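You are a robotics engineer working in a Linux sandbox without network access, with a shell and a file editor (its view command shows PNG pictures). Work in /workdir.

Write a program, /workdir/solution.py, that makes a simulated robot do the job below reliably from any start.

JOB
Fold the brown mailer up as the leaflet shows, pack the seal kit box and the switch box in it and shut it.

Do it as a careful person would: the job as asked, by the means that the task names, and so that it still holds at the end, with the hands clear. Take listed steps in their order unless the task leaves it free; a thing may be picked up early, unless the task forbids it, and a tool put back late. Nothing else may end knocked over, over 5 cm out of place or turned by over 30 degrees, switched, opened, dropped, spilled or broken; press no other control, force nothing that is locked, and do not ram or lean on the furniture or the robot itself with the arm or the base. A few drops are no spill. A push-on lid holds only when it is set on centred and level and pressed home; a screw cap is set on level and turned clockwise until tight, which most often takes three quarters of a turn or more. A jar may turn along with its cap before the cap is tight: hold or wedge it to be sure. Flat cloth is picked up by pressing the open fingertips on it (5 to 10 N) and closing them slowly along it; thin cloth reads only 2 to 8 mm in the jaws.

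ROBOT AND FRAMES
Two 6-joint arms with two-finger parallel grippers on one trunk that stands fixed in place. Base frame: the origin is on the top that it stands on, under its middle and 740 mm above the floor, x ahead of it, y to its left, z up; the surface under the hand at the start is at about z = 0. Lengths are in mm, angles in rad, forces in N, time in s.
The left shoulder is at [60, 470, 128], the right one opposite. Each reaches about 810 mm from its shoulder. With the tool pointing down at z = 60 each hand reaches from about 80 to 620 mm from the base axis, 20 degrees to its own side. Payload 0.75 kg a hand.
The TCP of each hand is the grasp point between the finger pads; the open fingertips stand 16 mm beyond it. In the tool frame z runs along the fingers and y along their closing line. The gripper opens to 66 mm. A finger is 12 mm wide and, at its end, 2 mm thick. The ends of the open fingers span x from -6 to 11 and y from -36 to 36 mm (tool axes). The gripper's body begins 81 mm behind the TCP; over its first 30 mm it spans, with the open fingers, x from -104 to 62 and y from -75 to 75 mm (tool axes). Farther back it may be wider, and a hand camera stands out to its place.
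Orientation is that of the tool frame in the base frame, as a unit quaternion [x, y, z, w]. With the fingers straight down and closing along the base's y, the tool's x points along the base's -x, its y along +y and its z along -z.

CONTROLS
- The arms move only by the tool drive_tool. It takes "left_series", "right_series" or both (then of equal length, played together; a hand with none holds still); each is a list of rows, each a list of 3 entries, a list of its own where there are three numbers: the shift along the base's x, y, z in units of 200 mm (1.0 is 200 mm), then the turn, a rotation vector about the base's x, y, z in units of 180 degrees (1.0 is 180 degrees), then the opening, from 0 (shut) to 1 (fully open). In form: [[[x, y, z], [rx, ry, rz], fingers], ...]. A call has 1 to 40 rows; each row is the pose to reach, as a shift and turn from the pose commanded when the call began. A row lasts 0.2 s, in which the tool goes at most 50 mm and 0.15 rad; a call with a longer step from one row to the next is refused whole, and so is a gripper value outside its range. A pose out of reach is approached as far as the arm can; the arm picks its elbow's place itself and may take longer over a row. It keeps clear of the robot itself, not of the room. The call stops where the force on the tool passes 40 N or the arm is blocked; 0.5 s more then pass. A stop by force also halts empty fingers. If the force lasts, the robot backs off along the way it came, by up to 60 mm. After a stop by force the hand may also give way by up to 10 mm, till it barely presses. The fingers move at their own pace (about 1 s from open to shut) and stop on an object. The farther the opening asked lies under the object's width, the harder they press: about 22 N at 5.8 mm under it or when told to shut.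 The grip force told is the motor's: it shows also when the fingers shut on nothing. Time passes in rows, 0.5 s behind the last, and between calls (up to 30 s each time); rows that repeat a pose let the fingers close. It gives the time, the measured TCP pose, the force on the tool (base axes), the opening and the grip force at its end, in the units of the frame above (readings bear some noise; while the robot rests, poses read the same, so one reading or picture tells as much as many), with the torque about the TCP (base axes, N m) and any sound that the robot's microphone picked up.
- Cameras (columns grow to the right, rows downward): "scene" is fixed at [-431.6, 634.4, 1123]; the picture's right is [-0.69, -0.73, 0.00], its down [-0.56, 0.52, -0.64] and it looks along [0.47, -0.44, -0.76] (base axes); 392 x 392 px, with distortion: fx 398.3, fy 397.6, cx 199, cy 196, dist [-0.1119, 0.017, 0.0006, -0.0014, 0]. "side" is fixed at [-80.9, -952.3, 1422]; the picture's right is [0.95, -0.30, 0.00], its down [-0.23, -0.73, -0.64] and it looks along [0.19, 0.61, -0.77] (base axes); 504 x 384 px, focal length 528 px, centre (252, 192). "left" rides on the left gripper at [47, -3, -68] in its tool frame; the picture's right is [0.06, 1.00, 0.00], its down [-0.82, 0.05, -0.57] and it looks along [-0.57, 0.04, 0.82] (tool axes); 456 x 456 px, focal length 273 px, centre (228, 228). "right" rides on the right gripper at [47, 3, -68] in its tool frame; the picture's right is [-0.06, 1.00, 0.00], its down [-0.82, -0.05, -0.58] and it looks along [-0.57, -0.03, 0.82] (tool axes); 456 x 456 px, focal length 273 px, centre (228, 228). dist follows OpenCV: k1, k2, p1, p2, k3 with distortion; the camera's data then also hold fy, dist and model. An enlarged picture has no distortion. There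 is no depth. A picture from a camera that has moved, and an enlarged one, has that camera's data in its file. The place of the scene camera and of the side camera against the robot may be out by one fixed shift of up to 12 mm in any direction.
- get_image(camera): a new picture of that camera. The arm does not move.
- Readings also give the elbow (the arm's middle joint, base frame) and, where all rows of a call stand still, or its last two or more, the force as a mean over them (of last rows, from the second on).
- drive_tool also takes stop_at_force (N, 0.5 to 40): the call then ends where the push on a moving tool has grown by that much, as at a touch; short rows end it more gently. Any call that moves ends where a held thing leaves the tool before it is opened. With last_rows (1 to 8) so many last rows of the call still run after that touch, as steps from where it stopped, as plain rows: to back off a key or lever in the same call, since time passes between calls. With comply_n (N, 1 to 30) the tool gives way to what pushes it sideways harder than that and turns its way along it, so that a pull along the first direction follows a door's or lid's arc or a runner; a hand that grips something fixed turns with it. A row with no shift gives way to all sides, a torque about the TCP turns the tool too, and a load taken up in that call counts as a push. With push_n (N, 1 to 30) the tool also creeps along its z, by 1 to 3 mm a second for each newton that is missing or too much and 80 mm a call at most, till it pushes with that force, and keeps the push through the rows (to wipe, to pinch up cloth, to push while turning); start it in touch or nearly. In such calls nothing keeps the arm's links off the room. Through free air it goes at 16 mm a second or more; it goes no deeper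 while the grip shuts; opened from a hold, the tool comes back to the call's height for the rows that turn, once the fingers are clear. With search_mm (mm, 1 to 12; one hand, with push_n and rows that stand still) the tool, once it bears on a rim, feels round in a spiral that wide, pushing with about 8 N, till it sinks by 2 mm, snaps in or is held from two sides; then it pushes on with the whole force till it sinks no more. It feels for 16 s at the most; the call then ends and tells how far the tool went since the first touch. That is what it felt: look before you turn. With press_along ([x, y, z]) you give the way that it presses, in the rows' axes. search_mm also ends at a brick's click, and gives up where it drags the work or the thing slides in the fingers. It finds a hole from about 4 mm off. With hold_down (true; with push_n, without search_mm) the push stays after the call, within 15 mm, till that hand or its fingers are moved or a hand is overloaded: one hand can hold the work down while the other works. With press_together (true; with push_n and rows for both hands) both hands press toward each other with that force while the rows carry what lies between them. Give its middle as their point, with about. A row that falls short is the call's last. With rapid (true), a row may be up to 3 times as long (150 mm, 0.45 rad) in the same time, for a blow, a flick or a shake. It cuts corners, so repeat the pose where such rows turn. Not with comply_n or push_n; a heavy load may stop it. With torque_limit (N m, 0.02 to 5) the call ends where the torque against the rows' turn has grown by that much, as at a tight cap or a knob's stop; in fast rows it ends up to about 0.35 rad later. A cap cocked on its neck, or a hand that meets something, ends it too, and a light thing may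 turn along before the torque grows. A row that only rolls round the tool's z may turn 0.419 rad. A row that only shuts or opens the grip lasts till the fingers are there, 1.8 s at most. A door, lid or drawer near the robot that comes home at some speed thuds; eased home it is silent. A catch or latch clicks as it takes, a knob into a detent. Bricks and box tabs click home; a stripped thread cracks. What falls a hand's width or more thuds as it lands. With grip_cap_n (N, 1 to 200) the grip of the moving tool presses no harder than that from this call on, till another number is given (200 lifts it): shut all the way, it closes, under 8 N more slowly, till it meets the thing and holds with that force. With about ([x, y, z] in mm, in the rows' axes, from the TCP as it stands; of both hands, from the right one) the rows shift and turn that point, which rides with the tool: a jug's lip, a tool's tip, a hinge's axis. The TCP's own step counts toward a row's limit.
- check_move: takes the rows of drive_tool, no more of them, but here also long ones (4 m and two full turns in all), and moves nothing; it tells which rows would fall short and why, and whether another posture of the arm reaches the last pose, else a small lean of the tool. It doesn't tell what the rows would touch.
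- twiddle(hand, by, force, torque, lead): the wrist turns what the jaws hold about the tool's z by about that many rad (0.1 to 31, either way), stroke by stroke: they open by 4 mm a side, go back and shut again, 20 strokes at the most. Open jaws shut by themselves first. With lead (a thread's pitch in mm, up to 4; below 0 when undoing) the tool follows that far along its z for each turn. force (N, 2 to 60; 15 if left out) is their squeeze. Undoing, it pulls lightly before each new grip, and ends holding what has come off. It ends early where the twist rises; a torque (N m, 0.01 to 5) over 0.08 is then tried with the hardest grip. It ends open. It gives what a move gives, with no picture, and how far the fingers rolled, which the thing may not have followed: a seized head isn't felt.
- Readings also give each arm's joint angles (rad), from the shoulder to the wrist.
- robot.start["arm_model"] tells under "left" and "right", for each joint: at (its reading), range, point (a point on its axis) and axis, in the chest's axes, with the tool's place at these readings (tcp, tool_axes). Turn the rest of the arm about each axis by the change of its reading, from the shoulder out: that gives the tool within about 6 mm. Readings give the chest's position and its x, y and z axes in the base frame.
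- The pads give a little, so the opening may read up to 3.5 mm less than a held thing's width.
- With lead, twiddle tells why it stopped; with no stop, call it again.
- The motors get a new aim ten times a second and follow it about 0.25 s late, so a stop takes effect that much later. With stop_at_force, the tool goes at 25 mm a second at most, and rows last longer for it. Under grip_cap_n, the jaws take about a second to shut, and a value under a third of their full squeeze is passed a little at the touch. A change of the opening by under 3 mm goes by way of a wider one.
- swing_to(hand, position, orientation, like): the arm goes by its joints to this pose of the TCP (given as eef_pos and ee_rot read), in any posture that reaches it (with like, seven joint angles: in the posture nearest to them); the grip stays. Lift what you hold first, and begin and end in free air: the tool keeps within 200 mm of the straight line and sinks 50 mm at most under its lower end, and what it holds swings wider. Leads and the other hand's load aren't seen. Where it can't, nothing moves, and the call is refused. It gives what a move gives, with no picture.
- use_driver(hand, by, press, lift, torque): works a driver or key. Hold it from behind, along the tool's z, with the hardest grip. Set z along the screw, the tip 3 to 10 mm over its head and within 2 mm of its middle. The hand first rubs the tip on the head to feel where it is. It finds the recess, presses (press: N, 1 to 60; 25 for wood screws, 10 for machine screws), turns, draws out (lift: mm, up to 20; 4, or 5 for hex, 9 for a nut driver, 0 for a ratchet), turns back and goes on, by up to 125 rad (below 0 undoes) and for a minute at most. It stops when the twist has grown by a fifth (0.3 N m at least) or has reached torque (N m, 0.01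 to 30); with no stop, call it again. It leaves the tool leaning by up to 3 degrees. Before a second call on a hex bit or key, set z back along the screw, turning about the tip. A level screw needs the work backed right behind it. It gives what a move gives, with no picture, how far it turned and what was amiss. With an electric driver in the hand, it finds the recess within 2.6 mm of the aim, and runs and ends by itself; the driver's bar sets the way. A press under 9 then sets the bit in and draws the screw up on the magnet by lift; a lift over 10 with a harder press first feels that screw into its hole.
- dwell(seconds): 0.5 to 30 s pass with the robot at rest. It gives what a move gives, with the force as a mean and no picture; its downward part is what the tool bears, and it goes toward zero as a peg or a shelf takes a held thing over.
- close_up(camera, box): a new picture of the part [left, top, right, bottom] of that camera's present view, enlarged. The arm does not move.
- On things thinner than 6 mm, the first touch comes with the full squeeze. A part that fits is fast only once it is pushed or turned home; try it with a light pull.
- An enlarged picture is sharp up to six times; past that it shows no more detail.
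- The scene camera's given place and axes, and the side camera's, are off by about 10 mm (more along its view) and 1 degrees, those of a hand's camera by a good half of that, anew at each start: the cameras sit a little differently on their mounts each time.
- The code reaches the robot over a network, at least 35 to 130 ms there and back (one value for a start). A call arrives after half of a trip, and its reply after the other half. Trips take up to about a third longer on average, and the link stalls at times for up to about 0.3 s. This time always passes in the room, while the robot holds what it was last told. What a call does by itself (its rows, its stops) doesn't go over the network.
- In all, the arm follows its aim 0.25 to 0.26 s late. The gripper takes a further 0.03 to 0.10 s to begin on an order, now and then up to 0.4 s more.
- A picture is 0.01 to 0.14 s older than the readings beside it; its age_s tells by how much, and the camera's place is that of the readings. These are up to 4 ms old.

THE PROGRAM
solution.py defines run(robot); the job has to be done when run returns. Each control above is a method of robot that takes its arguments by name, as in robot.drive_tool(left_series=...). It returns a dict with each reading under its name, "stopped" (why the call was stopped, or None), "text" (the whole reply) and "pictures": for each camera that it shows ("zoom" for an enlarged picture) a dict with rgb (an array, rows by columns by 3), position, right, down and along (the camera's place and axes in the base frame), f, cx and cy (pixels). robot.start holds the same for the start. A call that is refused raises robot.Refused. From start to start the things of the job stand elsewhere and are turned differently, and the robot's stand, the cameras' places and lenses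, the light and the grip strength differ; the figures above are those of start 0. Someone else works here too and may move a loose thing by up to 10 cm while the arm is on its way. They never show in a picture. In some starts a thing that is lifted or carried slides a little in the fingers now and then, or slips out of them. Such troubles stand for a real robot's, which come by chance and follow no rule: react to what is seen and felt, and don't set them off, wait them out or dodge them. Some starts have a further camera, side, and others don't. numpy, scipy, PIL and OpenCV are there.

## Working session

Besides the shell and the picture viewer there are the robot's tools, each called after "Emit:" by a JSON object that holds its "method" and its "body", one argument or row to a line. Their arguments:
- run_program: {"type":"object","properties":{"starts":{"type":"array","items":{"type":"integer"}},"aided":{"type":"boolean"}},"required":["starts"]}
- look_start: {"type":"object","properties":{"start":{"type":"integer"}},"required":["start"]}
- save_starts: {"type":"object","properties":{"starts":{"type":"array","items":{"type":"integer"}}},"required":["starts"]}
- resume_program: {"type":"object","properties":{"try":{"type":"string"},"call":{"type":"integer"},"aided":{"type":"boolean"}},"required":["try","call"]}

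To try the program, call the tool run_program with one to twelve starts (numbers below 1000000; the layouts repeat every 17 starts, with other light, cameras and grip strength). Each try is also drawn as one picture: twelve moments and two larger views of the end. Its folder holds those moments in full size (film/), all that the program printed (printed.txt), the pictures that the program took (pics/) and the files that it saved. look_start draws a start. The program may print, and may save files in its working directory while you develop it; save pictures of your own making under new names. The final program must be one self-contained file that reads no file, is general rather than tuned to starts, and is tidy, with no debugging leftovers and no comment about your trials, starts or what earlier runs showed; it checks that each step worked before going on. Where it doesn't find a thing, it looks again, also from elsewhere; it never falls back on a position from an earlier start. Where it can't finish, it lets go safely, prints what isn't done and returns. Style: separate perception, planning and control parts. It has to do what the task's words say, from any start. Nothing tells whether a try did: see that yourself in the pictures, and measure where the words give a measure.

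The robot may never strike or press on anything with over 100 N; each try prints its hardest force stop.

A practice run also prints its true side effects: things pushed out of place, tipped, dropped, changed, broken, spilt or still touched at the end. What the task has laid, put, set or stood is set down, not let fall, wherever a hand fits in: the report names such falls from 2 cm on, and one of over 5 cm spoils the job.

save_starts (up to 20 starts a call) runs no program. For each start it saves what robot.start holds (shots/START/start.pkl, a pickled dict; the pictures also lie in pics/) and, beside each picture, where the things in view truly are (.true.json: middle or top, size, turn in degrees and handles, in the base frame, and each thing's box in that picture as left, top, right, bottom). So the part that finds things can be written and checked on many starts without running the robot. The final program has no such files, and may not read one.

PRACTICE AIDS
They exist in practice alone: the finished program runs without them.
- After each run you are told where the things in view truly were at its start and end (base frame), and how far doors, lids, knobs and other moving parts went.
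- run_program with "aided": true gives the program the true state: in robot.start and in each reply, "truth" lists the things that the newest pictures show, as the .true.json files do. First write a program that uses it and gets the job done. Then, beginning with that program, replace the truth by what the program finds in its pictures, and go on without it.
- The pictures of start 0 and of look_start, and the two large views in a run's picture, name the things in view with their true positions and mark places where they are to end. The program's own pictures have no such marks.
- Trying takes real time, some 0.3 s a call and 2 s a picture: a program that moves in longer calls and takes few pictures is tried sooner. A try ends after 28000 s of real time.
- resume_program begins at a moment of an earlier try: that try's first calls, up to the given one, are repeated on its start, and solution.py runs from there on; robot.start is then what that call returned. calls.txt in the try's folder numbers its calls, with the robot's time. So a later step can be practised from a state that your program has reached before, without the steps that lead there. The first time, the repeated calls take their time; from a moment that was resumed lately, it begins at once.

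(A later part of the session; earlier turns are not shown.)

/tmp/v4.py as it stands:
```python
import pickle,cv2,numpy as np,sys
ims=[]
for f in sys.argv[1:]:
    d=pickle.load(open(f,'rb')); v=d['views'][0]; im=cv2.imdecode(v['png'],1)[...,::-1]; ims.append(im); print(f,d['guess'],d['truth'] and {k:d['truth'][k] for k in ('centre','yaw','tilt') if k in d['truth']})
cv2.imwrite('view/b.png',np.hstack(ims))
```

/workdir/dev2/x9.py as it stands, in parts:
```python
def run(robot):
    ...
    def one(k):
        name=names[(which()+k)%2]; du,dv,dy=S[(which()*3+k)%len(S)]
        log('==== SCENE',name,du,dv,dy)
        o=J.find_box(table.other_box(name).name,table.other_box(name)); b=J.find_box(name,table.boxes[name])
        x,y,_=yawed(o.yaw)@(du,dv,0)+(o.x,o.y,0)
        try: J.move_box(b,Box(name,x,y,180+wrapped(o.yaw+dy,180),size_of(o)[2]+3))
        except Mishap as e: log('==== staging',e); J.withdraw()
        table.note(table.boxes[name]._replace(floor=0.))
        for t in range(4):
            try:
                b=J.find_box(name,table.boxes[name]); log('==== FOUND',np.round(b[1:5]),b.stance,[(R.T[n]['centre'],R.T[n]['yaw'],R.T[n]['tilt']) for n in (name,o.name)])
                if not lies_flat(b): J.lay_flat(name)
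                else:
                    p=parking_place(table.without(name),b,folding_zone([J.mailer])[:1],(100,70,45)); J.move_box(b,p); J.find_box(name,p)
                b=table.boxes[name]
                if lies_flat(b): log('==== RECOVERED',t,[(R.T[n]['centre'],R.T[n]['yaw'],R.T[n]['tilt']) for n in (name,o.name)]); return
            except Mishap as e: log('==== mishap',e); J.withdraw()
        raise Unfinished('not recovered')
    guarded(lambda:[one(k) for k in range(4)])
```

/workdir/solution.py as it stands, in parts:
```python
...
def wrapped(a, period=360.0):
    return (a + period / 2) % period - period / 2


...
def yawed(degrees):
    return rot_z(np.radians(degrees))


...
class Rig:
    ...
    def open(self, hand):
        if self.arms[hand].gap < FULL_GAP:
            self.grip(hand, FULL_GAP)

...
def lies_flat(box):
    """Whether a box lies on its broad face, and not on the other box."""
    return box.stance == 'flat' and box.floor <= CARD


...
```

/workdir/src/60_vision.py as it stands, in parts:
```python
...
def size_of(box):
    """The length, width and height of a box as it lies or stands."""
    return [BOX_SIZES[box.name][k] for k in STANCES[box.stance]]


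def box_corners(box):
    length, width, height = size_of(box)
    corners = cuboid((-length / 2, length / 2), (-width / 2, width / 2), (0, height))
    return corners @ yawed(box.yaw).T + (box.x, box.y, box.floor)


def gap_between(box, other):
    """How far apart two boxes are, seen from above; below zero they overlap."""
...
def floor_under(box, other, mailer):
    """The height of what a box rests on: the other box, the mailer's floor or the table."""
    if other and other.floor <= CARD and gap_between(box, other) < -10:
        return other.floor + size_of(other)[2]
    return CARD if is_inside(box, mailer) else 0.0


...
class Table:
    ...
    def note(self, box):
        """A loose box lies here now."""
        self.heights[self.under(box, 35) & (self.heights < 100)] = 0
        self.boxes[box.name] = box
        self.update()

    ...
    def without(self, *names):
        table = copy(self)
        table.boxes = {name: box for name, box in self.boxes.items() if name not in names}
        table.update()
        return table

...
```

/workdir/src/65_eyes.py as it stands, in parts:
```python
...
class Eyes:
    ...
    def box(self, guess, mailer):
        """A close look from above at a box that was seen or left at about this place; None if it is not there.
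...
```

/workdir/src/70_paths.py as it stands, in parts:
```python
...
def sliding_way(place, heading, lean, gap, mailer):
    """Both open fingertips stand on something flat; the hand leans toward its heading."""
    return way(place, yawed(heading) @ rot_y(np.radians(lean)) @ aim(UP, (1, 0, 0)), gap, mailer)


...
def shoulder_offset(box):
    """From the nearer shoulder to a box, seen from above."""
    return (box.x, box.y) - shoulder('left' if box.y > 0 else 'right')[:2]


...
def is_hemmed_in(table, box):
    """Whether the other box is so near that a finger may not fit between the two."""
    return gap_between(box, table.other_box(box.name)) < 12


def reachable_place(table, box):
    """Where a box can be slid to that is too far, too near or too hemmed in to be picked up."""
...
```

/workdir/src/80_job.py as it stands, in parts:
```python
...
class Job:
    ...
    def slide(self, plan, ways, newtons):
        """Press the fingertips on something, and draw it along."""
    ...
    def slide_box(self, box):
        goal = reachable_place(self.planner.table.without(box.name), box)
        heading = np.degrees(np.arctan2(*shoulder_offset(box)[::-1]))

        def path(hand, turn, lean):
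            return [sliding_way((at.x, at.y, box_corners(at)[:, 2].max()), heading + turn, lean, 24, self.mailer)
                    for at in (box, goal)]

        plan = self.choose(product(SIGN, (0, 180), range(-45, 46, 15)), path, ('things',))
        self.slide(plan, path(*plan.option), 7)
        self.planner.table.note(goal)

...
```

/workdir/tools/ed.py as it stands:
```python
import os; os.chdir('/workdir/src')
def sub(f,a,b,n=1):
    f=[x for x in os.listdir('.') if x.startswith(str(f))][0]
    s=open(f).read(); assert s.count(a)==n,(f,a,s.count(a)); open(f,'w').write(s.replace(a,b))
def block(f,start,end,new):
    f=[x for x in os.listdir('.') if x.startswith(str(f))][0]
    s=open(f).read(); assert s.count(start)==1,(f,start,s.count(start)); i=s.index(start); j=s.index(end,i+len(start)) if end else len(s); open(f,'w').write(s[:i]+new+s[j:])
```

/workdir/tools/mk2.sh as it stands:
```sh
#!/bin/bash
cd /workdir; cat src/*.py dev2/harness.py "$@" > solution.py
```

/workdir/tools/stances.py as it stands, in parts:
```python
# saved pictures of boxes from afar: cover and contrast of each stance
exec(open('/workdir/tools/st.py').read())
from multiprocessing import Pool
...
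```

Emit:
{"method": "run_program", "body": {
  "starts": [105,106,107,108],
  "aided": true
}}

```text
start 105: the program ran to its end; ended at 498 s after 349 calls; force stops 1, the hardest at 40 N; side effects: none; picture: runs/067_start105/film.png
truly, at the start (base frame, mm): brown mailer middle [125.0, 156.0, 2.0], turned -105.0 degrees; seal kit box middle [416.0, -326.0, 10.0], turned 2.0 degrees; brown mailer inside top [129.0, 155.0, 3.0], turned -105.0 degrees; switch box middle [240.0, -191.0, 11.0], turned -142.0 degrees; brown mailer lid middle [308.0, 109.0, 2.0], turned to -0.0 degrees (shut 90.0, open 0.0); brown mailer tuck flap middle [396.0, 86.0, 2.0], turned to -0.0 degrees (shut 90.0, open 0.0); brown mailer right lid wing middle [281.0, 0.0, 2.0], turned to 0.0 degrees (shut 90.0, open 0.0); brown mailer left lid wing middle [337.0, 218.0, 2.0], turned to 0.0 degrees (shut 90.0, open 0.0); brown mailer back wall middle [218.0, 132.0, 2.0], turned to -0.0 degrees (shut 90.0, open 0.0); brown mailer right back ear middle [185.0, 14.0, 2.0], turned to 0.0 degrees (shut 90.0, open 0.0); brown mailer left back ear middle [247.0, 251.0, 2.0], turned to 0.0 degrees (shut 90.0, open 0.0); mailer leaflet middle [551.0, 41.0, 133.0], turned -90.0 degrees; brown mailer right inner wall middle [73.0, -44.0, 2.0], turned to 0.0 degrees (shut 90.0, open 0.0); brown mailer right wall top middle [82.0, -8.0, 2.0], turned to 0.0 degrees (shut 90.0, open 0.0); brown mailer right outer wall middle [92.0, 28.0, 2.0], turned to 0.0 degrees (shut 90.0, open 0.0); brown mailer left outer wall middle [158.0, 285.0, 2.0], turned to 0.0 degrees (shut 90.0, open 0.0)
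truly, at the end (base frame, mm): brown mailer middle [125.0, 156.0, 2.0], turned -105.0 degrees; seal kit box middle [327.0, -338.0, 10.0], turned -180.0 degrees; brown mailer inside top [129.0, 155.0, 3.0], turned -105.0 degrees; switch box middle [402.0, -438.0, 11.0], turned -1.0 degrees; brown mailer left wall top middle [168.0, 321.0, 2.0], turned to 0.0 degrees (shut 90.0, open 0.0); brown mailer left inner wall middle [177.0, 356.0, 2.0], turned to 0.0 degrees (shut 90.0, open 0.0); brown mailer left outer wall middle [158.0, 285.0, 2.0], turned to 0.0 degrees (shut 90.0, open 0.0); brown mailer left front ear middle [65.0, 299.0, 2.0], turned to -0.0 degrees (shut 90.0, open 0.0); brown mailer left back ear middle [247.0, 251.0, 2.0], turned to 0.0 degrees (shut 90.0, open 0.0); stapler arm middle [581.0, -425.0, 41.0], turned to -0.0 degrees (shut 0.0, open 9.0); stapler middle [580.0, -425.0, 16.0], turned 20.0 degrees; brown mailer front wall middle [33.0, 180.0, 2.0], turned to 0.0 degrees (shut 90.0, open 0.0); brown mailer left lid wing middle [337.0, 218.0, 2.0], turned to 0.0 degrees (shut 90.0, open 0.0); brown mailer back wall middle [218.0, 132.0, 2.0], turned to -0.0 degrees (shut 90.0, open 0.0); brown mailer right lid wing middle [281.0, 0.0, 2.0], turned to 0.0 degrees (shut 90.0, open 0.0); brown mailer lid middle [308.0, 109.0, 2.0], turned to -0.0 degrees (shut 90.0, open 0.0)
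truly, parts that move: brown mailer lid turns from 90 (shut) to 0 (open) degrees: -0 at the start, -0 to -0 on the way, -0 at the end; brown mailer tuck flap turns from 90 (shut) to 0 (open) degrees: -0 at the start, -0 to -0 on the way, -0 at the end; brown mailer right lid wing turns from 90 (shut) to 0 (open) degrees: 0 at the start, 0 to 0 on the way, 0 at the end; brown mailer left lid wing turns from 90 (shut) to 0 (open) degrees: 0 at the start, 0 to 0 on the way, 0 at the end; brown mailer back wall turns from 90 (shut) to 0 (open) degrees: -0 at the start, -0 to -0 on the way, -0 at the end; brown mailer right back ear turns from 90 (shut) to 0 (open) degrees: 0 at the start, 0 to 0 on the way, 0 at the end; brown mailer left back ear turns from 90 (shut) to 0 (open) degrees: 0 at the start, 0 to 0 on the way, 0 at the end; brown mailer right inner wall turns from 90 (shut) to 0 (open) degrees: 0 at the start, 0 to 0 on the way, 0 at the end

start 106: the program ran to its end; ended at 586 s after 415 calls; force stops 1, the hardest at 53 N; side effects: none; picture: runs/067_start106/film.png
truly, at the start (base frame, mm): brown mailer middle [162.0, 155.0, 2.0], turned -86.0 degrees; seal kit box middle [463.0, -213.0, 10.0], turned 146.0 degrees; brown mailer inside top [166.0, 155.0, 3.0], turned -86.0 degrees; switch box middle [209.0, -170.0, 11.0], turned -57.0 degrees; brown mailer lid middle [351.0, 169.0, 2.0], turned to -0.0 degrees (shut 90.0, open 0.0); brown mailer tuck flap middle [441.0, 176.0, 2.0], turned to -0.0 degrees (shut 90.0, open 0.0); brown mailer left lid wing middle [343.0, 281.0, 2.0], turned to 0.0 degrees (shut 90.0, open 0.0); brown mailer back wall middle [257.0, 162.0, 2.0], turned to -0.0 degrees (shut 90.0, open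 0.0); brown mailer right lid wing middle [360.0, 57.0, 2.0], turned to 0.0 degrees (shut 90.0, open 0.0); mailer leaflet middle [592.0, 127.0, 133.0], turned -91.0 degrees; brown mailer left back ear middle [247.0, 284.0, 2.0], turned to 0.0 degrees (shut 90.0, open 0.0); brown mailer right back ear middle [265.0, 40.0, 2.0], turned to 0.0 degrees (shut 90.0, open 0.0); brown mailer right inner wall middle [177.0, -51.0, 2.0], turned to 0.0 degrees (shut 90.0, open 0.0); brown mailer left outer wall middle [152.0, 287.0, 2.0], turned to 0.0 degrees (shut 90.0, open 0.0); brown mailer right wall top middle [175.0, -15.0, 2.0], turned to 0.0 degrees (shut 90.0, open 0.0); brown mailer left wall top middle [149.0, 324.0, 2.0], turned to 0.0 degrees (shut 90.0, open 0.0)
truly, at the end (base frame, mm): brown mailer middle [162.0, 155.0, 2.0], turned -86.0 degrees; seal kit box middle [311.0, -459.0, 10.0], turned 177.0 degrees; brown mailer inside top [166.0, 155.0, 3.0], turned -86.0 degrees; switch box middle [411.0, -326.0, 11.0], turned -1.0 degrees; stapler arm middle [581.0, -425.0, 41.0], turned to -0.0 degrees (shut 0.0, open 9.0); stapler middle [580.0, -425.0, 16.0], turned 20.0 degrees; brown mailer left back ear middle [247.0, 284.0, 2.0], turned to 0.0 degrees (shut 90.0, open 0.0); brown mailer left wall top middle [149.0, 324.0, 2.0], turned to 0.0 degrees (shut 90.0, open 0.0); brown mailer left inner wall middle [146.0, 361.0, 2.0], turned to 0.0 degrees (shut 90.0, open 0.0); brown mailer left outer wall middle [152.0, 287.0, 2.0], turned to 0.0 degrees (shut 90.0, open 0.0); brown mailer left lid wing middle [343.0, 281.0, 2.0], turned to 0.0 degrees (shut 90.0, open 0.0); brown mailer left front ear middle [59.0, 270.0, 2.0], turned to -0.0 degrees (shut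 90.0, open 0.0); brown mailer back wall middle [257.0, 162.0, 2.0], turned to -0.0 degrees (shut 90.0, open 0.0); brown mailer lid middle [351.0, 169.0, 2.0], turned to -0.0 degrees (shut 90.0, open 0.0); brown mailer front wall middle [67.0, 148.0, 2.0], turned to 0.0 degrees (shut 90.0, open 0.0); brown mailer right inner wall middle [177.0, -51.0, 2.0], turned to 0.0 degrees (shut 90.0, open 0.0)
truly, parts that move: brown mailer lid turns from 90 (shut) to 0 (open) degrees: -0 at the start, -0 to -0 on the way, -0 at the end; brown mailer tuck flap turns from 90 (shut) to 0 (open) degrees: -0 at the start, -0 to -0 on the way, -0 at the end; brown mailer left lid wing turns from 90 (shut) to 0 (open) degrees: 0 at the start, 0 to 0 on the way, 0 at the end; brown mailer back wall turns from 90 (shut) to 0 (open) degrees: -0 at the start, -0 to -0 on the way, -0 at the end; brown mailer right lid wing turns from 90 (shut) to 0 (open) degrees: 0 at the start, 0 to 0 on the way, 0 at the end; brown mailer left back ear turns from 90 (shut) to 0 (open) degrees: 0 at the start, 0 to 0 on the way, 0 at the end; brown mailer right back ear turns from 90 (shut) to 0 (open) degrees: 0 at the start, 0 to 0 on the way, 0 at the end; brown mailer right inner wall turns from 90 (shut) to 0 (open) degrees: 0 at the start, 0 to 0 on the way, 0 at the end

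start 107: the program ran to its end; ended at 528 s after 367 calls; force stops 0; side effects: none; picture: runs/067_start107/film.png
truly, at the start (base frame, mm): brown mailer middle [125.0, 182.0, 2.0], turned -101.0 degrees; seal kit box middle [406.0, -217.0, 10.0], turned -101.0 degrees; brown mailer inside top [129.0, 181.0, 3.0], turned -101.0 degrees; switch box middle [340.0, -40.0, 11.0], turned -179.0 degrees; mailer leaflet middle [555.0, 252.0, 133.0], turned -84.0 degrees; brown mailer left lid wing middle [333.0, 256.0, 2.0], turned to 0.0 degrees (shut 90.0, open 0.0); brown mailer right lid wing middle [291.0, 35.0, 2.0], turned to 0.0 degrees (shut 90.0, open 0.0); brown mailer right back ear middle [195.0, 43.0, 2.0], turned to 0.0 degrees (shut 90.0, open 0.0); brown mailer left back ear middle [241.0, 284.0, 2.0], turned to 0.0 degrees (shut 90.0, open 0.0); brown mailer right inner wall middle [86.0, -21.0, 2.0], turned to 0.0 degrees (shut 90.0, open 0.0); brown mailer tuck flap middle [400.0, 129.0, 2.0], turned to -0.0 degrees (shut 90.0, open 0.0); brown mailer right wall top middle [93.0, 15.0, 2.0], turned to 0.0 degrees (shut 90.0, open 0.0); brown mailer lid middle [311.0, 146.0, 2.0], turned to -0.0 degrees (shut 90.0, open 0.0); brown mailer right outer wall middle [100.0, 51.0, 2.0], turned to 0.0 degrees (shut 90.0, open 0.0); brown mailer back wall middle [219.0, 164.0, 2.0], turned to -0.0 degrees (shut 90.0, open 0.0); brown mailer left inner wall middle [164.0, 384.0, 2.0], turned to 0.0 degrees (shut 90.0, open 0.0)
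truly, at the end (base frame, mm): brown mailer middle [125.0, 182.0, 2.0], turned -101.0 degrees; seal kit box middle [511.0, -317.0, 10.0], turned 1.0 degrees; brown mailer inside top [129.0, 181.0, 3.0], turned -101.0 degrees; switch box middle [397.0, -437.0, 11.0], turned 0.0 degrees; stapler arm middle [584.0, -424.0, 41.0], turned to -0.0 degrees (shut 0.0, open 9.0); stapler middle [583.0, -425.0, 16.0], turned 20.0 degrees; brown mailer left wall top middle [157.0, 348.0, 2.0], turned to 0.0 degrees (shut 90.0, open 0.0); brown mailer left inner wall middle [164.0, 384.0, 2.0], turned to 0.0 degrees (shut 90.0, open 0.0); brown mailer left outer wall middle [150.0, 312.0, 2.0], turned to 0.0 degrees (shut 90.0, open 0.0); brown mailer left back ear middle [241.0, 284.0, 2.0], turned to 0.0 degrees (shut 90.0, open 0.0); brown mailer left front ear middle [56.0, 320.0, 2.0], turned to -0.0 degrees (shut 90.0, open 0.0); brown mailer left lid wing middle [333.0, 256.0, 2.0], turned to 0.0 degrees (shut 90.0, open 0.0); brown mailer back wall middle [219.0, 164.0, 2.0], turned to -0.0 degrees (shut 90.0, open 0.0); brown mailer front wall middle [32.0, 199.0, 2.0], turned to 0.0 degrees (shut 90.0, open 0.0); brown mailer lid middle [311.0, 146.0, 2.0], turned to -0.0 degrees (shut 90.0, open 0.0)
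truly, parts that move: brown mailer left lid wing turns from 90 (shut) to 0 (open) degrees: 0 at the start, 0 to 0 on the way, 0 at the end; brown mailer right lid wing turns from 90 (shut) to 0 (open) degrees: 0 at the start, 0 to 0 on the way, 0 at the end; brown mailer right back ear turns from 90 (shut) to 0 (open) degrees: 0 at the start, 0 to 0 on the way, 0 at the end; brown mailer left back ear turns from 90 (shut) to 0 (open) degrees: 0 at the start, 0 to 0 on the way, 0 at the end; brown mailer right inner wall turns from 90 (shut) to 0 (open) degrees: 0 at the start, 0 to 0 on the way, 0 at the end; brown mailer tuck flap turns from 90 (shut) to 0 (open) degrees: -0 at the start, -0 to -0 on the way, -0 at the end; brown mailer right wall top turns from 90 (shut) to 0 (open) degrees: 0 at the start, 0 to 0 on the way, 0 at the end; brown mailer lid turns from 90 (shut) to 0 (open) degrees: -0 at the start, -0 to -0 on the way, -0 at the end

start 108: the program ran to its end; ended at 579 s after 415 calls; force stops 5, the hardest at 52 N; side effects: none; picture: runs/067_start108/film.png
truly, at the start (base frame, mm): brown mailer middle [112.0, 167.0, 2.0], turned -105.0 degrees; seal kit box middle [366.0, -305.0, 10.0], turned 7.0 degrees; brown mailer inside top [116.0, 166.0, 3.0], turned -105.0 degrees; switch box middle [299.0, -63.0, 11.0], turned 157.0 degrees; brown mailer right lid wing middle [267.0, 10.0, 2.0], turned to 0.0 degrees (shut 90.0, open 0.0); brown mailer lid middle [295.0, 119.0, 2.0], turned to -0.0 degrees (shut 90.0, open 0.0); brown mailer left lid wing middle [324.0, 227.0, 2.0], turned to 0.0 degrees (shut 90.0, open 0.0); brown mailer tuck flap middle [382.0, 96.0, 2.0], turned to -0.0 degrees (shut 90.0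, open 0.0); mailer leaflet middle [527.0, 259.0, 133.0], turned -93.0 degrees; brown mailer right back ear middle [172.0, 24.0, 2.0], turned to 0.0 degrees (shut 90.0, open 0.0); brown mailer back wall middle [204.0, 142.0, 2.0], turned to -0.0 degrees (shut 90.0, open 0.0); brown mailer left back ear middle [234.0, 261.0, 2.0], turned to 0.0 degrees (shut 90.0, open 0.0); brown mailer right inner wall middle [59.0, -33.0, 2.0], turned to 0.0 degrees (shut 90.0, open 0.0); brown mailer right wall top middle [69.0, 3.0, 2.0], turned to 0.0 degrees (shut 90.0, open 0.0); brown mailer right outer wall middle [78.0, 39.0, 2.0], turned to 0.0 degrees (shut 90.0, open 0.0); brown mailer left outer wall middle [146.0, 295.0, 2.0], turned to 0.0 degrees (shut 90.0, open 0.0)
truly, at the end (base frame, mm): brown mailer middle [112.0, 167.0, 2.0], turned -105.0 degrees; seal kit box middle [317.0, -475.0, 10.0], turned -4.0 degrees; brown mailer inside top [116.0, 166.0, 3.0], turned -105.0 degrees; switch box middle [248.0, -494.0, 24.0], turned 59.0 degrees; stapler arm middle [531.0, -425.0, 41.0], turned to -0.0 degrees (shut 0.0, open 9.0); brown mailer left wall top middle [155.0, 331.0, 2.0], turned to 0.0 degrees (shut 90.0, open 0.0); brown mailer left inner wall middle [164.0, 367.0, 2.0], turned to 0.0 degrees (shut 90.0, open 0.0); brown mailer left outer wall middle [146.0, 295.0, 2.0], turned to 0.0 degrees (shut 90.0, open 0.0); stapler middle [530.0, -425.0, 16.0], turned 20.0 degrees; brown mailer left back ear middle [234.0, 261.0, 2.0], turned to 0.0 degrees (shut 90.0, open 0.0); brown mailer left front ear middle [52.0, 309.0, 2.0], turned to -0.0 degrees (shut 90.0, open 0.0); brown mailer left lid wing middle [324.0, 227.0, 2.0], turned to 0.0 degrees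 (shut 90.0, open 0.0); brown mailer back wall middle [204.0, 143.0, 2.0], turned to -0.0 degrees (shut 90.0, open 0.0); brown mailer front wall middle [20.0, 191.0, 2.0], turned to 0.0 degrees (shut 90.0, open 0.0); brown mailer lid middle [295.0, 119.0, 2.0], turned to -0.0 degrees (shut 90.0, open 0.0); mailer leaflet middle [527.0, 259.0, 133.0], turned -93.0 degrees
truly, parts that move: brown mailer right lid wing turns from 90 (shut) to 0 (open) degrees: 0 at the start, 0 to 0 on the way, 0 at the end; brown mailer lid turns from 90 (shut) to 0 (open) degrees: -0 at the start, -0 to -0 on the way, -0 at the end; brown mailer left lid wing turns from 90 (shut) to 0 (open) degrees: 0 at the start, 0 to 0 on the way, 0 at the end; brown mailer tuck flap turns from 90 (shut) to 0 (open) degrees: -0 at the start, -0 to -0 on the way, -0 at the end; brown mailer right back ear turns from 90 (shut) to 0 (open) degrees: 0 at the start, 0 to 0 on the way, 0 at the end; brown mailer back wall turns from 90 (shut) to 0 (open) degrees: -0 at the start, -0 to -0 on the way, -0 at the end; brown mailer left back ear turns from 90 (shut) to 0 (open) degrees: 0 at the start, 0 to 0 on the way, 0 at the end; brown mailer right inner wall turns from 90 (shut) to 0 (open) degrees: 0 at the start, 0 to 0 on the way, 0 at the end
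```

```bash
cd /workdir; for s in 105 106 107 108; do echo "== $s"; grep -E "^====|MISHAP|FAILED|CRASH|DONE" runs/067_start$s/log.txt | sed 's/(the readings are.*//; s/\.0//g' | cut -c1-190; done
```

```text
== 105
==== SCENE switch box 0 45 90
==== FOUND [ 406. -292.   98.   20.] flat [([412, -282, 24], 92, 20), ([416, -326, 10], 2, 0)]
==== RECOVERED 0 [([404, -437, 11], -179, 0), ([415, -327, 10], 2, 0)]
==== SCENE seal kit box 65 10 10
==== staging no hand has room for this
==== FOUND [ 410. -331.    2.    0.] flat [([415, -327, 10], 2, 0), ([404, -437, 11], -179, 0)]
==== RECOVERED 0 [([408, -337, 10], 0, 0), ([404, -437, 11], -179, 0)]
==== SCENE switch box 20 -30 40
==== FOUND [ 415. -375.   38.   20.] flat [([424, -373, 27], 41, 22), ([408, -337, 10], 0, 0)]
==== RECOVERED 0 [([402, -438, 11], -1, 0), ([408, -337, 10], 0, 0)]
==== SCENE seal kit box 0 -44 0
==== FOUND [ 392. -487.   -2.    0.] flat [([399, -484, 20], 179, 27), ([402, -438, 11], -1, 0)]
314 447s dr r e0/0 F[5 0 5] g23.8/0 M(125,156,-15)  MISHAP stopped in row 10 (right hand): the force on the tool passed its limit at 40 N 
==== mishap stopped in row 10 (right hand): the force on the tool passed its limit at 40 N 
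==== FOUND [ 289. -548.   68.    0.] flat [([329, -507, 10], -179, 0), ([402, -438, 11], -1, 0)]
==== mishap the seal kit box has moved
==== FOUND [ 321. -509.    0.    0.] flat [([329, -507, 10], -179, 0), ([402, -438, 11], -1, 0)]
==== RECOVERED 2 [([327, -338, 10], -180, 0), ([402, -438, 11], -1, 0)]
DONE
== 106
==== SCENE seal kit box 0 -44 0
207 271s dr r e0/0 F[-2 -1 0] g20/0 M(162,155,4)  MISHAP stopped in row 8 (right hand): the held thing left the tool; the commanded pose is now the measured one NOTE ['stopped in row 8 (righ
==== staging stopped in row 8 (right hand): the held thing left the tool; the commanded pose is now the measured one
==== FOUND [ 448. -422.    1.    0.] flat [([440, -428, 10], 180, 0), ([409, -327, 11], -1, 0)]
==== RECOVERED 0 [([313, -446, 10], 179, 0), ([409, -327, 11], -1, 0)]
==== SCENE switch box -60 -25 70
==== FOUND [ 256. -461.   64.   20.] flat [([250, -466, 26], 64, 24), ([313, -446, 10], 179, 0)]
==== RECOVERED 0 [([411, -327, 11], 0, 0), ([314, -446, 10], 179, 0)]
==== SCENE seal kit box 10 8 20
==== FOUND [ 429. -314.   20.   21.] flat [([421, -319, 31], -160, 0), ([411, -327, 11], 0, 0)]
==== RECOVERED 0 [([311, -447, 10], 179, 0), ([409, -327, 11], 0, 0)]
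==== SCENE switch box 0 38 0
==== FOUND [ 325. -402.   -1.    0.] flat [([315, -408, 22], -1, 36), ([311, -448, 10], 179, 0)]
345 476s dr r e0/0 F[1 2 7] g23.3/0 M(162,155,4)  MISHAP stopped in row 4 (right hand): the force on the tool passed its limit at 53 N 
==== mishap stopped in row 4 (right hand): the force on the tool passed its limit at 53 N 
==== FOUND [ 324. -407.    0.   20.] flat [([317, -411, 20], -2, 30), ([312, -458, 10], 177, 0)]
==== mishap the switch box is not in the fingers
==== FOUND [ 323. -406.   -0.   20.] flat [([316, -410, 20], -2, 28), ([312, -458, 10], 177, 0)]
==== mishap the switch box is not in the fingers
==== FOUND [ 326. -403.   -2.    0.] flat [([315, -409, 20], -3, 27), ([312, -458, 10], 177, 0)]
==== RECOVERED 3 [([411, -326, 11], -1, 0), ([311, -459, 10], 177, 0)]
DONE
== 107
==== SCENE switch box 0 38 0
==== staging the switch box is not in the fingers
==== FOUND [ 350. -394.   -0.    0.] flat [([350, -391, 11], 0, 0), ([418, -319, 10], 1, 0)]
==== RECOVERED 0 [([358, -439, 11], 1, 0), ([418, -319, 10], 1, 0)]
==== SCENE seal kit box 0 51 0
==== FOUND [ 356. -392.   -0.    0.] flat [([355, -389, 10], 0, 0), ([358, -439, 11], 1, 0)]
==== RECOVERED 0 [([458, -316, 10], 0, 0), ([358, -439, 11], 1, 0)]
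==== SCENE switch box 0 45 90
==== FOUND [ 455. -273.   96.   20.] flat [([457, -271, 24], -90, 19), ([458, -316, 10], 0, 0)]
==== RECOVERED 0 [([397, -437, 11], 0, 0), ([458, -316, 10], 0, 0)]
==== SCENE seal kit box 65 10 10
==== FOUND [ 464. -432.   10.   21.] flat [([462, -429, 27], 10, 10), ([397, -437, 11], 0, 0)]
==== RECOVERED 0 [([511, -317, 10], 1, 0), ([397, -437, 11], 0, 0)]
DONE
== 108
==== SCENE seal kit box 65 10 10
==== staging no hand has room for this
==== FOUND [ 418. -322.   -1.    0.] flat [([416, -328, 10], -2, 0), ([376, -469, 11], 179, 0)]
216 290s dr r e0/0 F[-2 -1 -2] g9.9/0 M(112,167,-15)  MISHAP stopped in row 9 (right hand): the held thing left the tool; the commanded pose is now the measured one NOTE ['stopped in row 9 (
==== mishap stopped in row 9 (right hand): the held thing left the tool; the commanded pose is now the measured one
==== FOUND [ 490. -320.    6.    0.] flat [([487, -328, 10], 5, 0), ([376, -469, 11], 179, 0)]
==== RECOVERED 1 [([274, -344, 10], -2, 0), ([376, -469, 11], 179, 0)]
==== SCENE switch box 20 -30 40
==== FOUND [ 292. -375.   40.   20.] flat [([289, -378, 28], -139, 23), ([274, -344, 10], -2, 0)]
==== RECOVERED 0 [([313, -445, 11], 177, 0), ([274, -344, 10], -2, 0)]
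==== SCENE seal kit box 0 -44 0
==== FOUND [ 318. -486.   -4.    0.] flat [([311, -491, 20], -3, 27), ([313, -445, 11], 177, 0)]
312 433s dr r e0/0 F[ 0 -2 6] g24.1/0 M(112,167,-15)  MISHAP stopped in row 4 (right hand): the force on the tool passed its limit at 52 N 
==== mishap stopped in row 4 (right hand): the force on the tool passed its limit at 52 N 
==== FOUND [ 314. -478.   -2.   21.] flat [([311, -484, 20], -2, 27), ([313, -437, 11], 178, 0)]
==== RECOVERED 1 [([311, -484, 20], -2, 27), ([313, -437, 11], 178, 0)]
==== SCENE switch box -60 -25 70
==== FOUND [ 254. -497.   60.    0.] flat [([245, -504, 25], 60, 22), ([312, -482, 10], -3, 0)]
367 518s dr r e0/0 F[0 0 6] g23.7/0 M(112,167,-15)  MISHAP stopped in row 4 (right hand): the force on the tool passed its limit at 49 N 
==== mishap stopped in row 4 (right hand): the force on the tool passed its limit at 49 N 
==== FOUND [ 256. -497.   62.    0.] flat [([245, -503, 25], 60, 22), ([313, -482, 10], -3, 0)]
381 536s dr r e0/0 F[1 0 6] g23.9/0 M(112,167,-15)  MISHAP stopped in row 4 (right hand): the force on the tool passed its limit at 48 N 
==== mishap stopped in row 4 (right hand): the force on the tool passed its limit at 48 N 
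==== FOUND [ 254. -493.   60.    0.] flat [([245, -500, 24], 60, 21), ([314, -480, 10], -3, 0)]
396 555s dr r e0/0 F[ 0 -1 6] g23.5/0 M(112,167,-15)  MISHAP stopped in row 4 (right hand): the force on the tool passed its limit at 49 N 
==== mishap stopped in row 4 (right hand): the force on the tool passed its limit at 49 N 
==== FOUND [ 256. -488.   58.    0.] flat [([247, -496, 25], 59, 22), ([316, -476, 10], -4, 0)]
410 574s dr r e0/0 F[0 0 5] g24.1/0 M(112,167,-15)  MISHAP stopped in row 4 (right hand): the force on the tool passed its limit at 51 N 
==== mishap stopped in row 4 (right hand): the force on the tool passed its limit at 51 N 
FAILED not recovered
```

```bash
cd /workdir; cat > /tmp/e2.py <<'E'
import sys; sys.path.insert(0,'/workdir/tools')
from ed import *
sub(60,'gap_between(box, other) < -10','gap_between(box, other) < -14')
sub(80,'''        goal = reachable_place(self.planner.table.without(box.name), box)
        heading = np.degrees(np.arctan2(*shoulder_offset(box)[::-1]))

        def path(hand, turn, lean):
            return [sliding_way((at.x, at.y, box_corners(at)[:, 2].max()), heading + turn, lean, 24, self.mailer)
                    for at in (box, goal)]
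''','''        """A box that is hemmed in may be leaning on the other one, so the fingers feel for it from higher up."""
        table = self.planner.table
        goal = reachable_place(table.without(box.name), box)
        heading = np.degrees(np.arctan2(*shoulder_offset(box)[::-1]))
        top = size_of(box)[2] + 17 * is_hemmed_in(table, box)

        def path(hand, turn, lean):
            return [sliding_way((at.x, at.y, top), heading + turn, lean, 24, self.mailer) for at in (box, goal)]
''')
sub(80,'''        self.slide(plan, path(*plan.option), 7)
        self.planner.table.note(goal)''','''        self.slide(plan, path(*plan.option), 7)
        table.note(goal)''')
E
python3 /tmp/e2.py; grep -n -B12 -A3 "FOUND \[ 289" runs/067_start105/log.txt | cut -c1-150; grep -n -A16 "SCENE seal kit box 0 51" runs/067_start107/log.txt | head -0;  awk '/FOUND \[ 356/{p=1} p{print; n++} n>22{exit}' runs/067_start107/log.txt | cut -c1-150
```

```text
302-313 445s dr r e3/1 F[0 0 1] g23.9/0 M(125,156,-15) 
303-314 447s dr r e0/0 F[5 0 5] g23.8/0 M(125,156,-15)  MISHAP stopped in row 10 (right hand): the force on the tool passed its limit at 40 N (the rea
304-==== mishap stopped in row 10 (right hand): the force on the tool passed its limit at 40 N (the readings are from after the stop); the commanded p
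305-315 448s sw l e2/1 F[-1 1 0] g66.2/0 M(125,156,-15) 
306-316 449s sw r e1/0 F[-1 0 0] g24.2/0 M(125,156,-15) 
307-317 451s dr r e1/0 F[ 0 1 -1] g39.9/0 M(125,156,-15) 
308-318 452s dr r e2/0 F[-1 0 -4] g39.9/0 M(125,156,-15) 
309-319 453s dr r e3/0 F[ 0 -1 -3] g39.9/0 M(125,156,-15) 
310-320 455s sw r e1/0 F[ 0 0 -3] g39.9/0 M(125,156,-15) 
311-321 456s dr r e1/0 F[ 0 -1 -3] g66.2/0 M(125,156,-15) 
312-322 458s dw M(125,156,-15) 
313-  box seal kit box flat tilt 0 (289,-548,68) d(-39.6,-40.6,67.5)
314:==== FOUND [ 289. -548.   68.    0.] flat [([329.0, -507.0, 10.0], -179.0, 0), ([402.0, -438.0, 11.0], -1.0, 0)]
315-  plan ['right', 180]  24 {} 0.0s
316-  plan ['right', 180]  24 {} 0.0s
317-  plan ['right', 180, [[285.0, -444.0, 34.0], [280.0, -340.0, 0.0]]]  24 {} 0.0s
==== FOUND [ 356. -392.   -0.    0.] flat [([355.0, -389.0, 10.0], 0.0, 0), ([358.0, -439.0, 11.0], 1.0, 0)]
  plan ['right', 180]  31 {} 0.0s
  plan ['right', 180, -30]  31 {} 0.0s
254 353s dr r e4/1 F[ 2 0 -1] g24.1/0 M(125,182,-11) 
255 354s sw r e1/0 F[-4 -1 0] g24.1/0 M(125,181,-11) 
258 356s dr r e1/0 F[0 1 5] g24.1/0 M(125,181,-11) 
259 357s dr r e1/0 F[1 0 9] g24.1/0 M(125,181,-11) 
260 359s dr r e1/0 F[-9 -2 10] g24.1/0 M(125,181,-11) 
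261 360s sw r e59/0 F[-5 -2 9] g24.1/0 M(125,181,-11) 
262 361s dr r e3/1 F[-1 1 -2] g24.1/0 M(125,181,-11) 
263 363s sw r e1/0 F[ 3 -1 2] g24.1/0 M(125,182,-11) 
264 365s dr r e1/0 F[0 0 0] g65.5/0 M(125,182,-11) 
265 366s dw M(125,182,-11) 
  box seal kit box flat tilt 0 (405,-380,-0) d(0.8,-3.8,-0.5)
  plan ['right', 180]  31 {} 0.0s
  plan ['right', 180, [[432.0, -350.0, -0.0], [460.0, -320.0, 0.0]]]  30 {} 0.1s
267 370s sw r e1/0 F[1 0 1] g65.5/0 M(125,181,-11) 
268 371s dw M(125,181,-11) 
  box seal kit box flat tilt 0 (405,-379,-0) d(0.8,-3.3,-0.5)
270 374s dr r e2/0 F[1 1 1] g65.5/0 M(125,181,-11) 
271 376s dr r e2/1 F[1 0 6] g48.8/16 M(125,181,-11) 
272 378s dr r e1/0 F[-4 -2 -1] g48.8/16 M(125,181,-11) 
273 379s dw M(125,181,-11) 
```

```bash
cd /workdir; python3 /tmp/v4.py runs/067_start105/box_30[0-9].pkl runs/067_start105/box_323.pkl runs/067_start105/box_326.pkl
```

```text
runs/067_start105/box_304.pkl ('seal kit box', np.float64(392.4650313180709), np.float64(-484.43829689213777), 178.0, 24.0, 'flat') {'centre': [399.0, -484.0, 20.0], 'yaw': 179.0, 'tilt': 27}
runs/067_start105/box_307.pkl ('seal kit box', np.float64(418.4650313180709), np.float64(-478.43829689213777), 0.0, 0.0, 'flat') {'centre': [399.0, -484.0, 20.0], 'yaw': 179.0, 'tilt': 27}
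runs/067_start105/box_323.pkl ('seal kit box', np.float64(338.4650313180709), np.float64(-500.93829689213777), 0.0, 0.0, 'flat') {'centre': [329.0, -507.0, 10.0], 'yaw': -179.0, 'tilt': 0}
runs/067_start105/box_326.pkl ('seal kit box', np.float64(289.4467929719517), np.float64(-547.5993299963085), 68.5, 0.0, 'flat') {'centre': [329.0, -507.0, 10.0], 'yaw': -179.0, 'tilt': 0}
```

View /workdir/view/b.png

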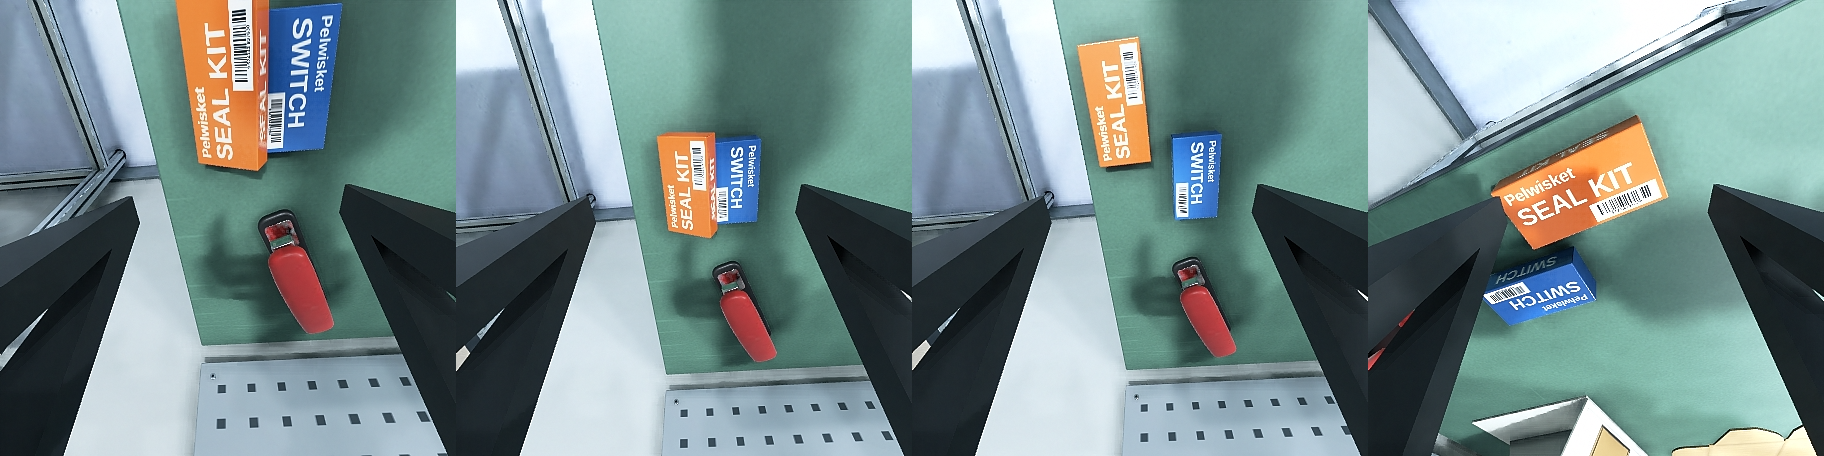

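```bash
cd /workdir; sed -i 's/    S=\[.*/    S=[(0,38,0),(-66,-22,65),(0,44,0),(75,0,5)]/; s/for k in range(4)\]/for k in range(3)]/' dev2/x9.py
python3 - <<'E'
s=open('/workdir/dev2/x9.py').read()
s=s.replace("x,y,_=yawed(o.yaw)@(du,dv,0)+(o.x,o.y,0)","x,y,_=yawed(wrapped(o.yaw,180))@(-abs(du),dv if o.y<-400 else -dv,0)+(o.x,o.y,0)")
s=s.replace("if lies_flat(b): log","if lies_flat(b) and not is_hemmed_in(table,b): log")
open('/workdir/dev2/x9.py','w').write(s)
E
tools/mk2.sh dev2/x9.py; python3 -m py_compile solution.py
```

```text
(no output)
```

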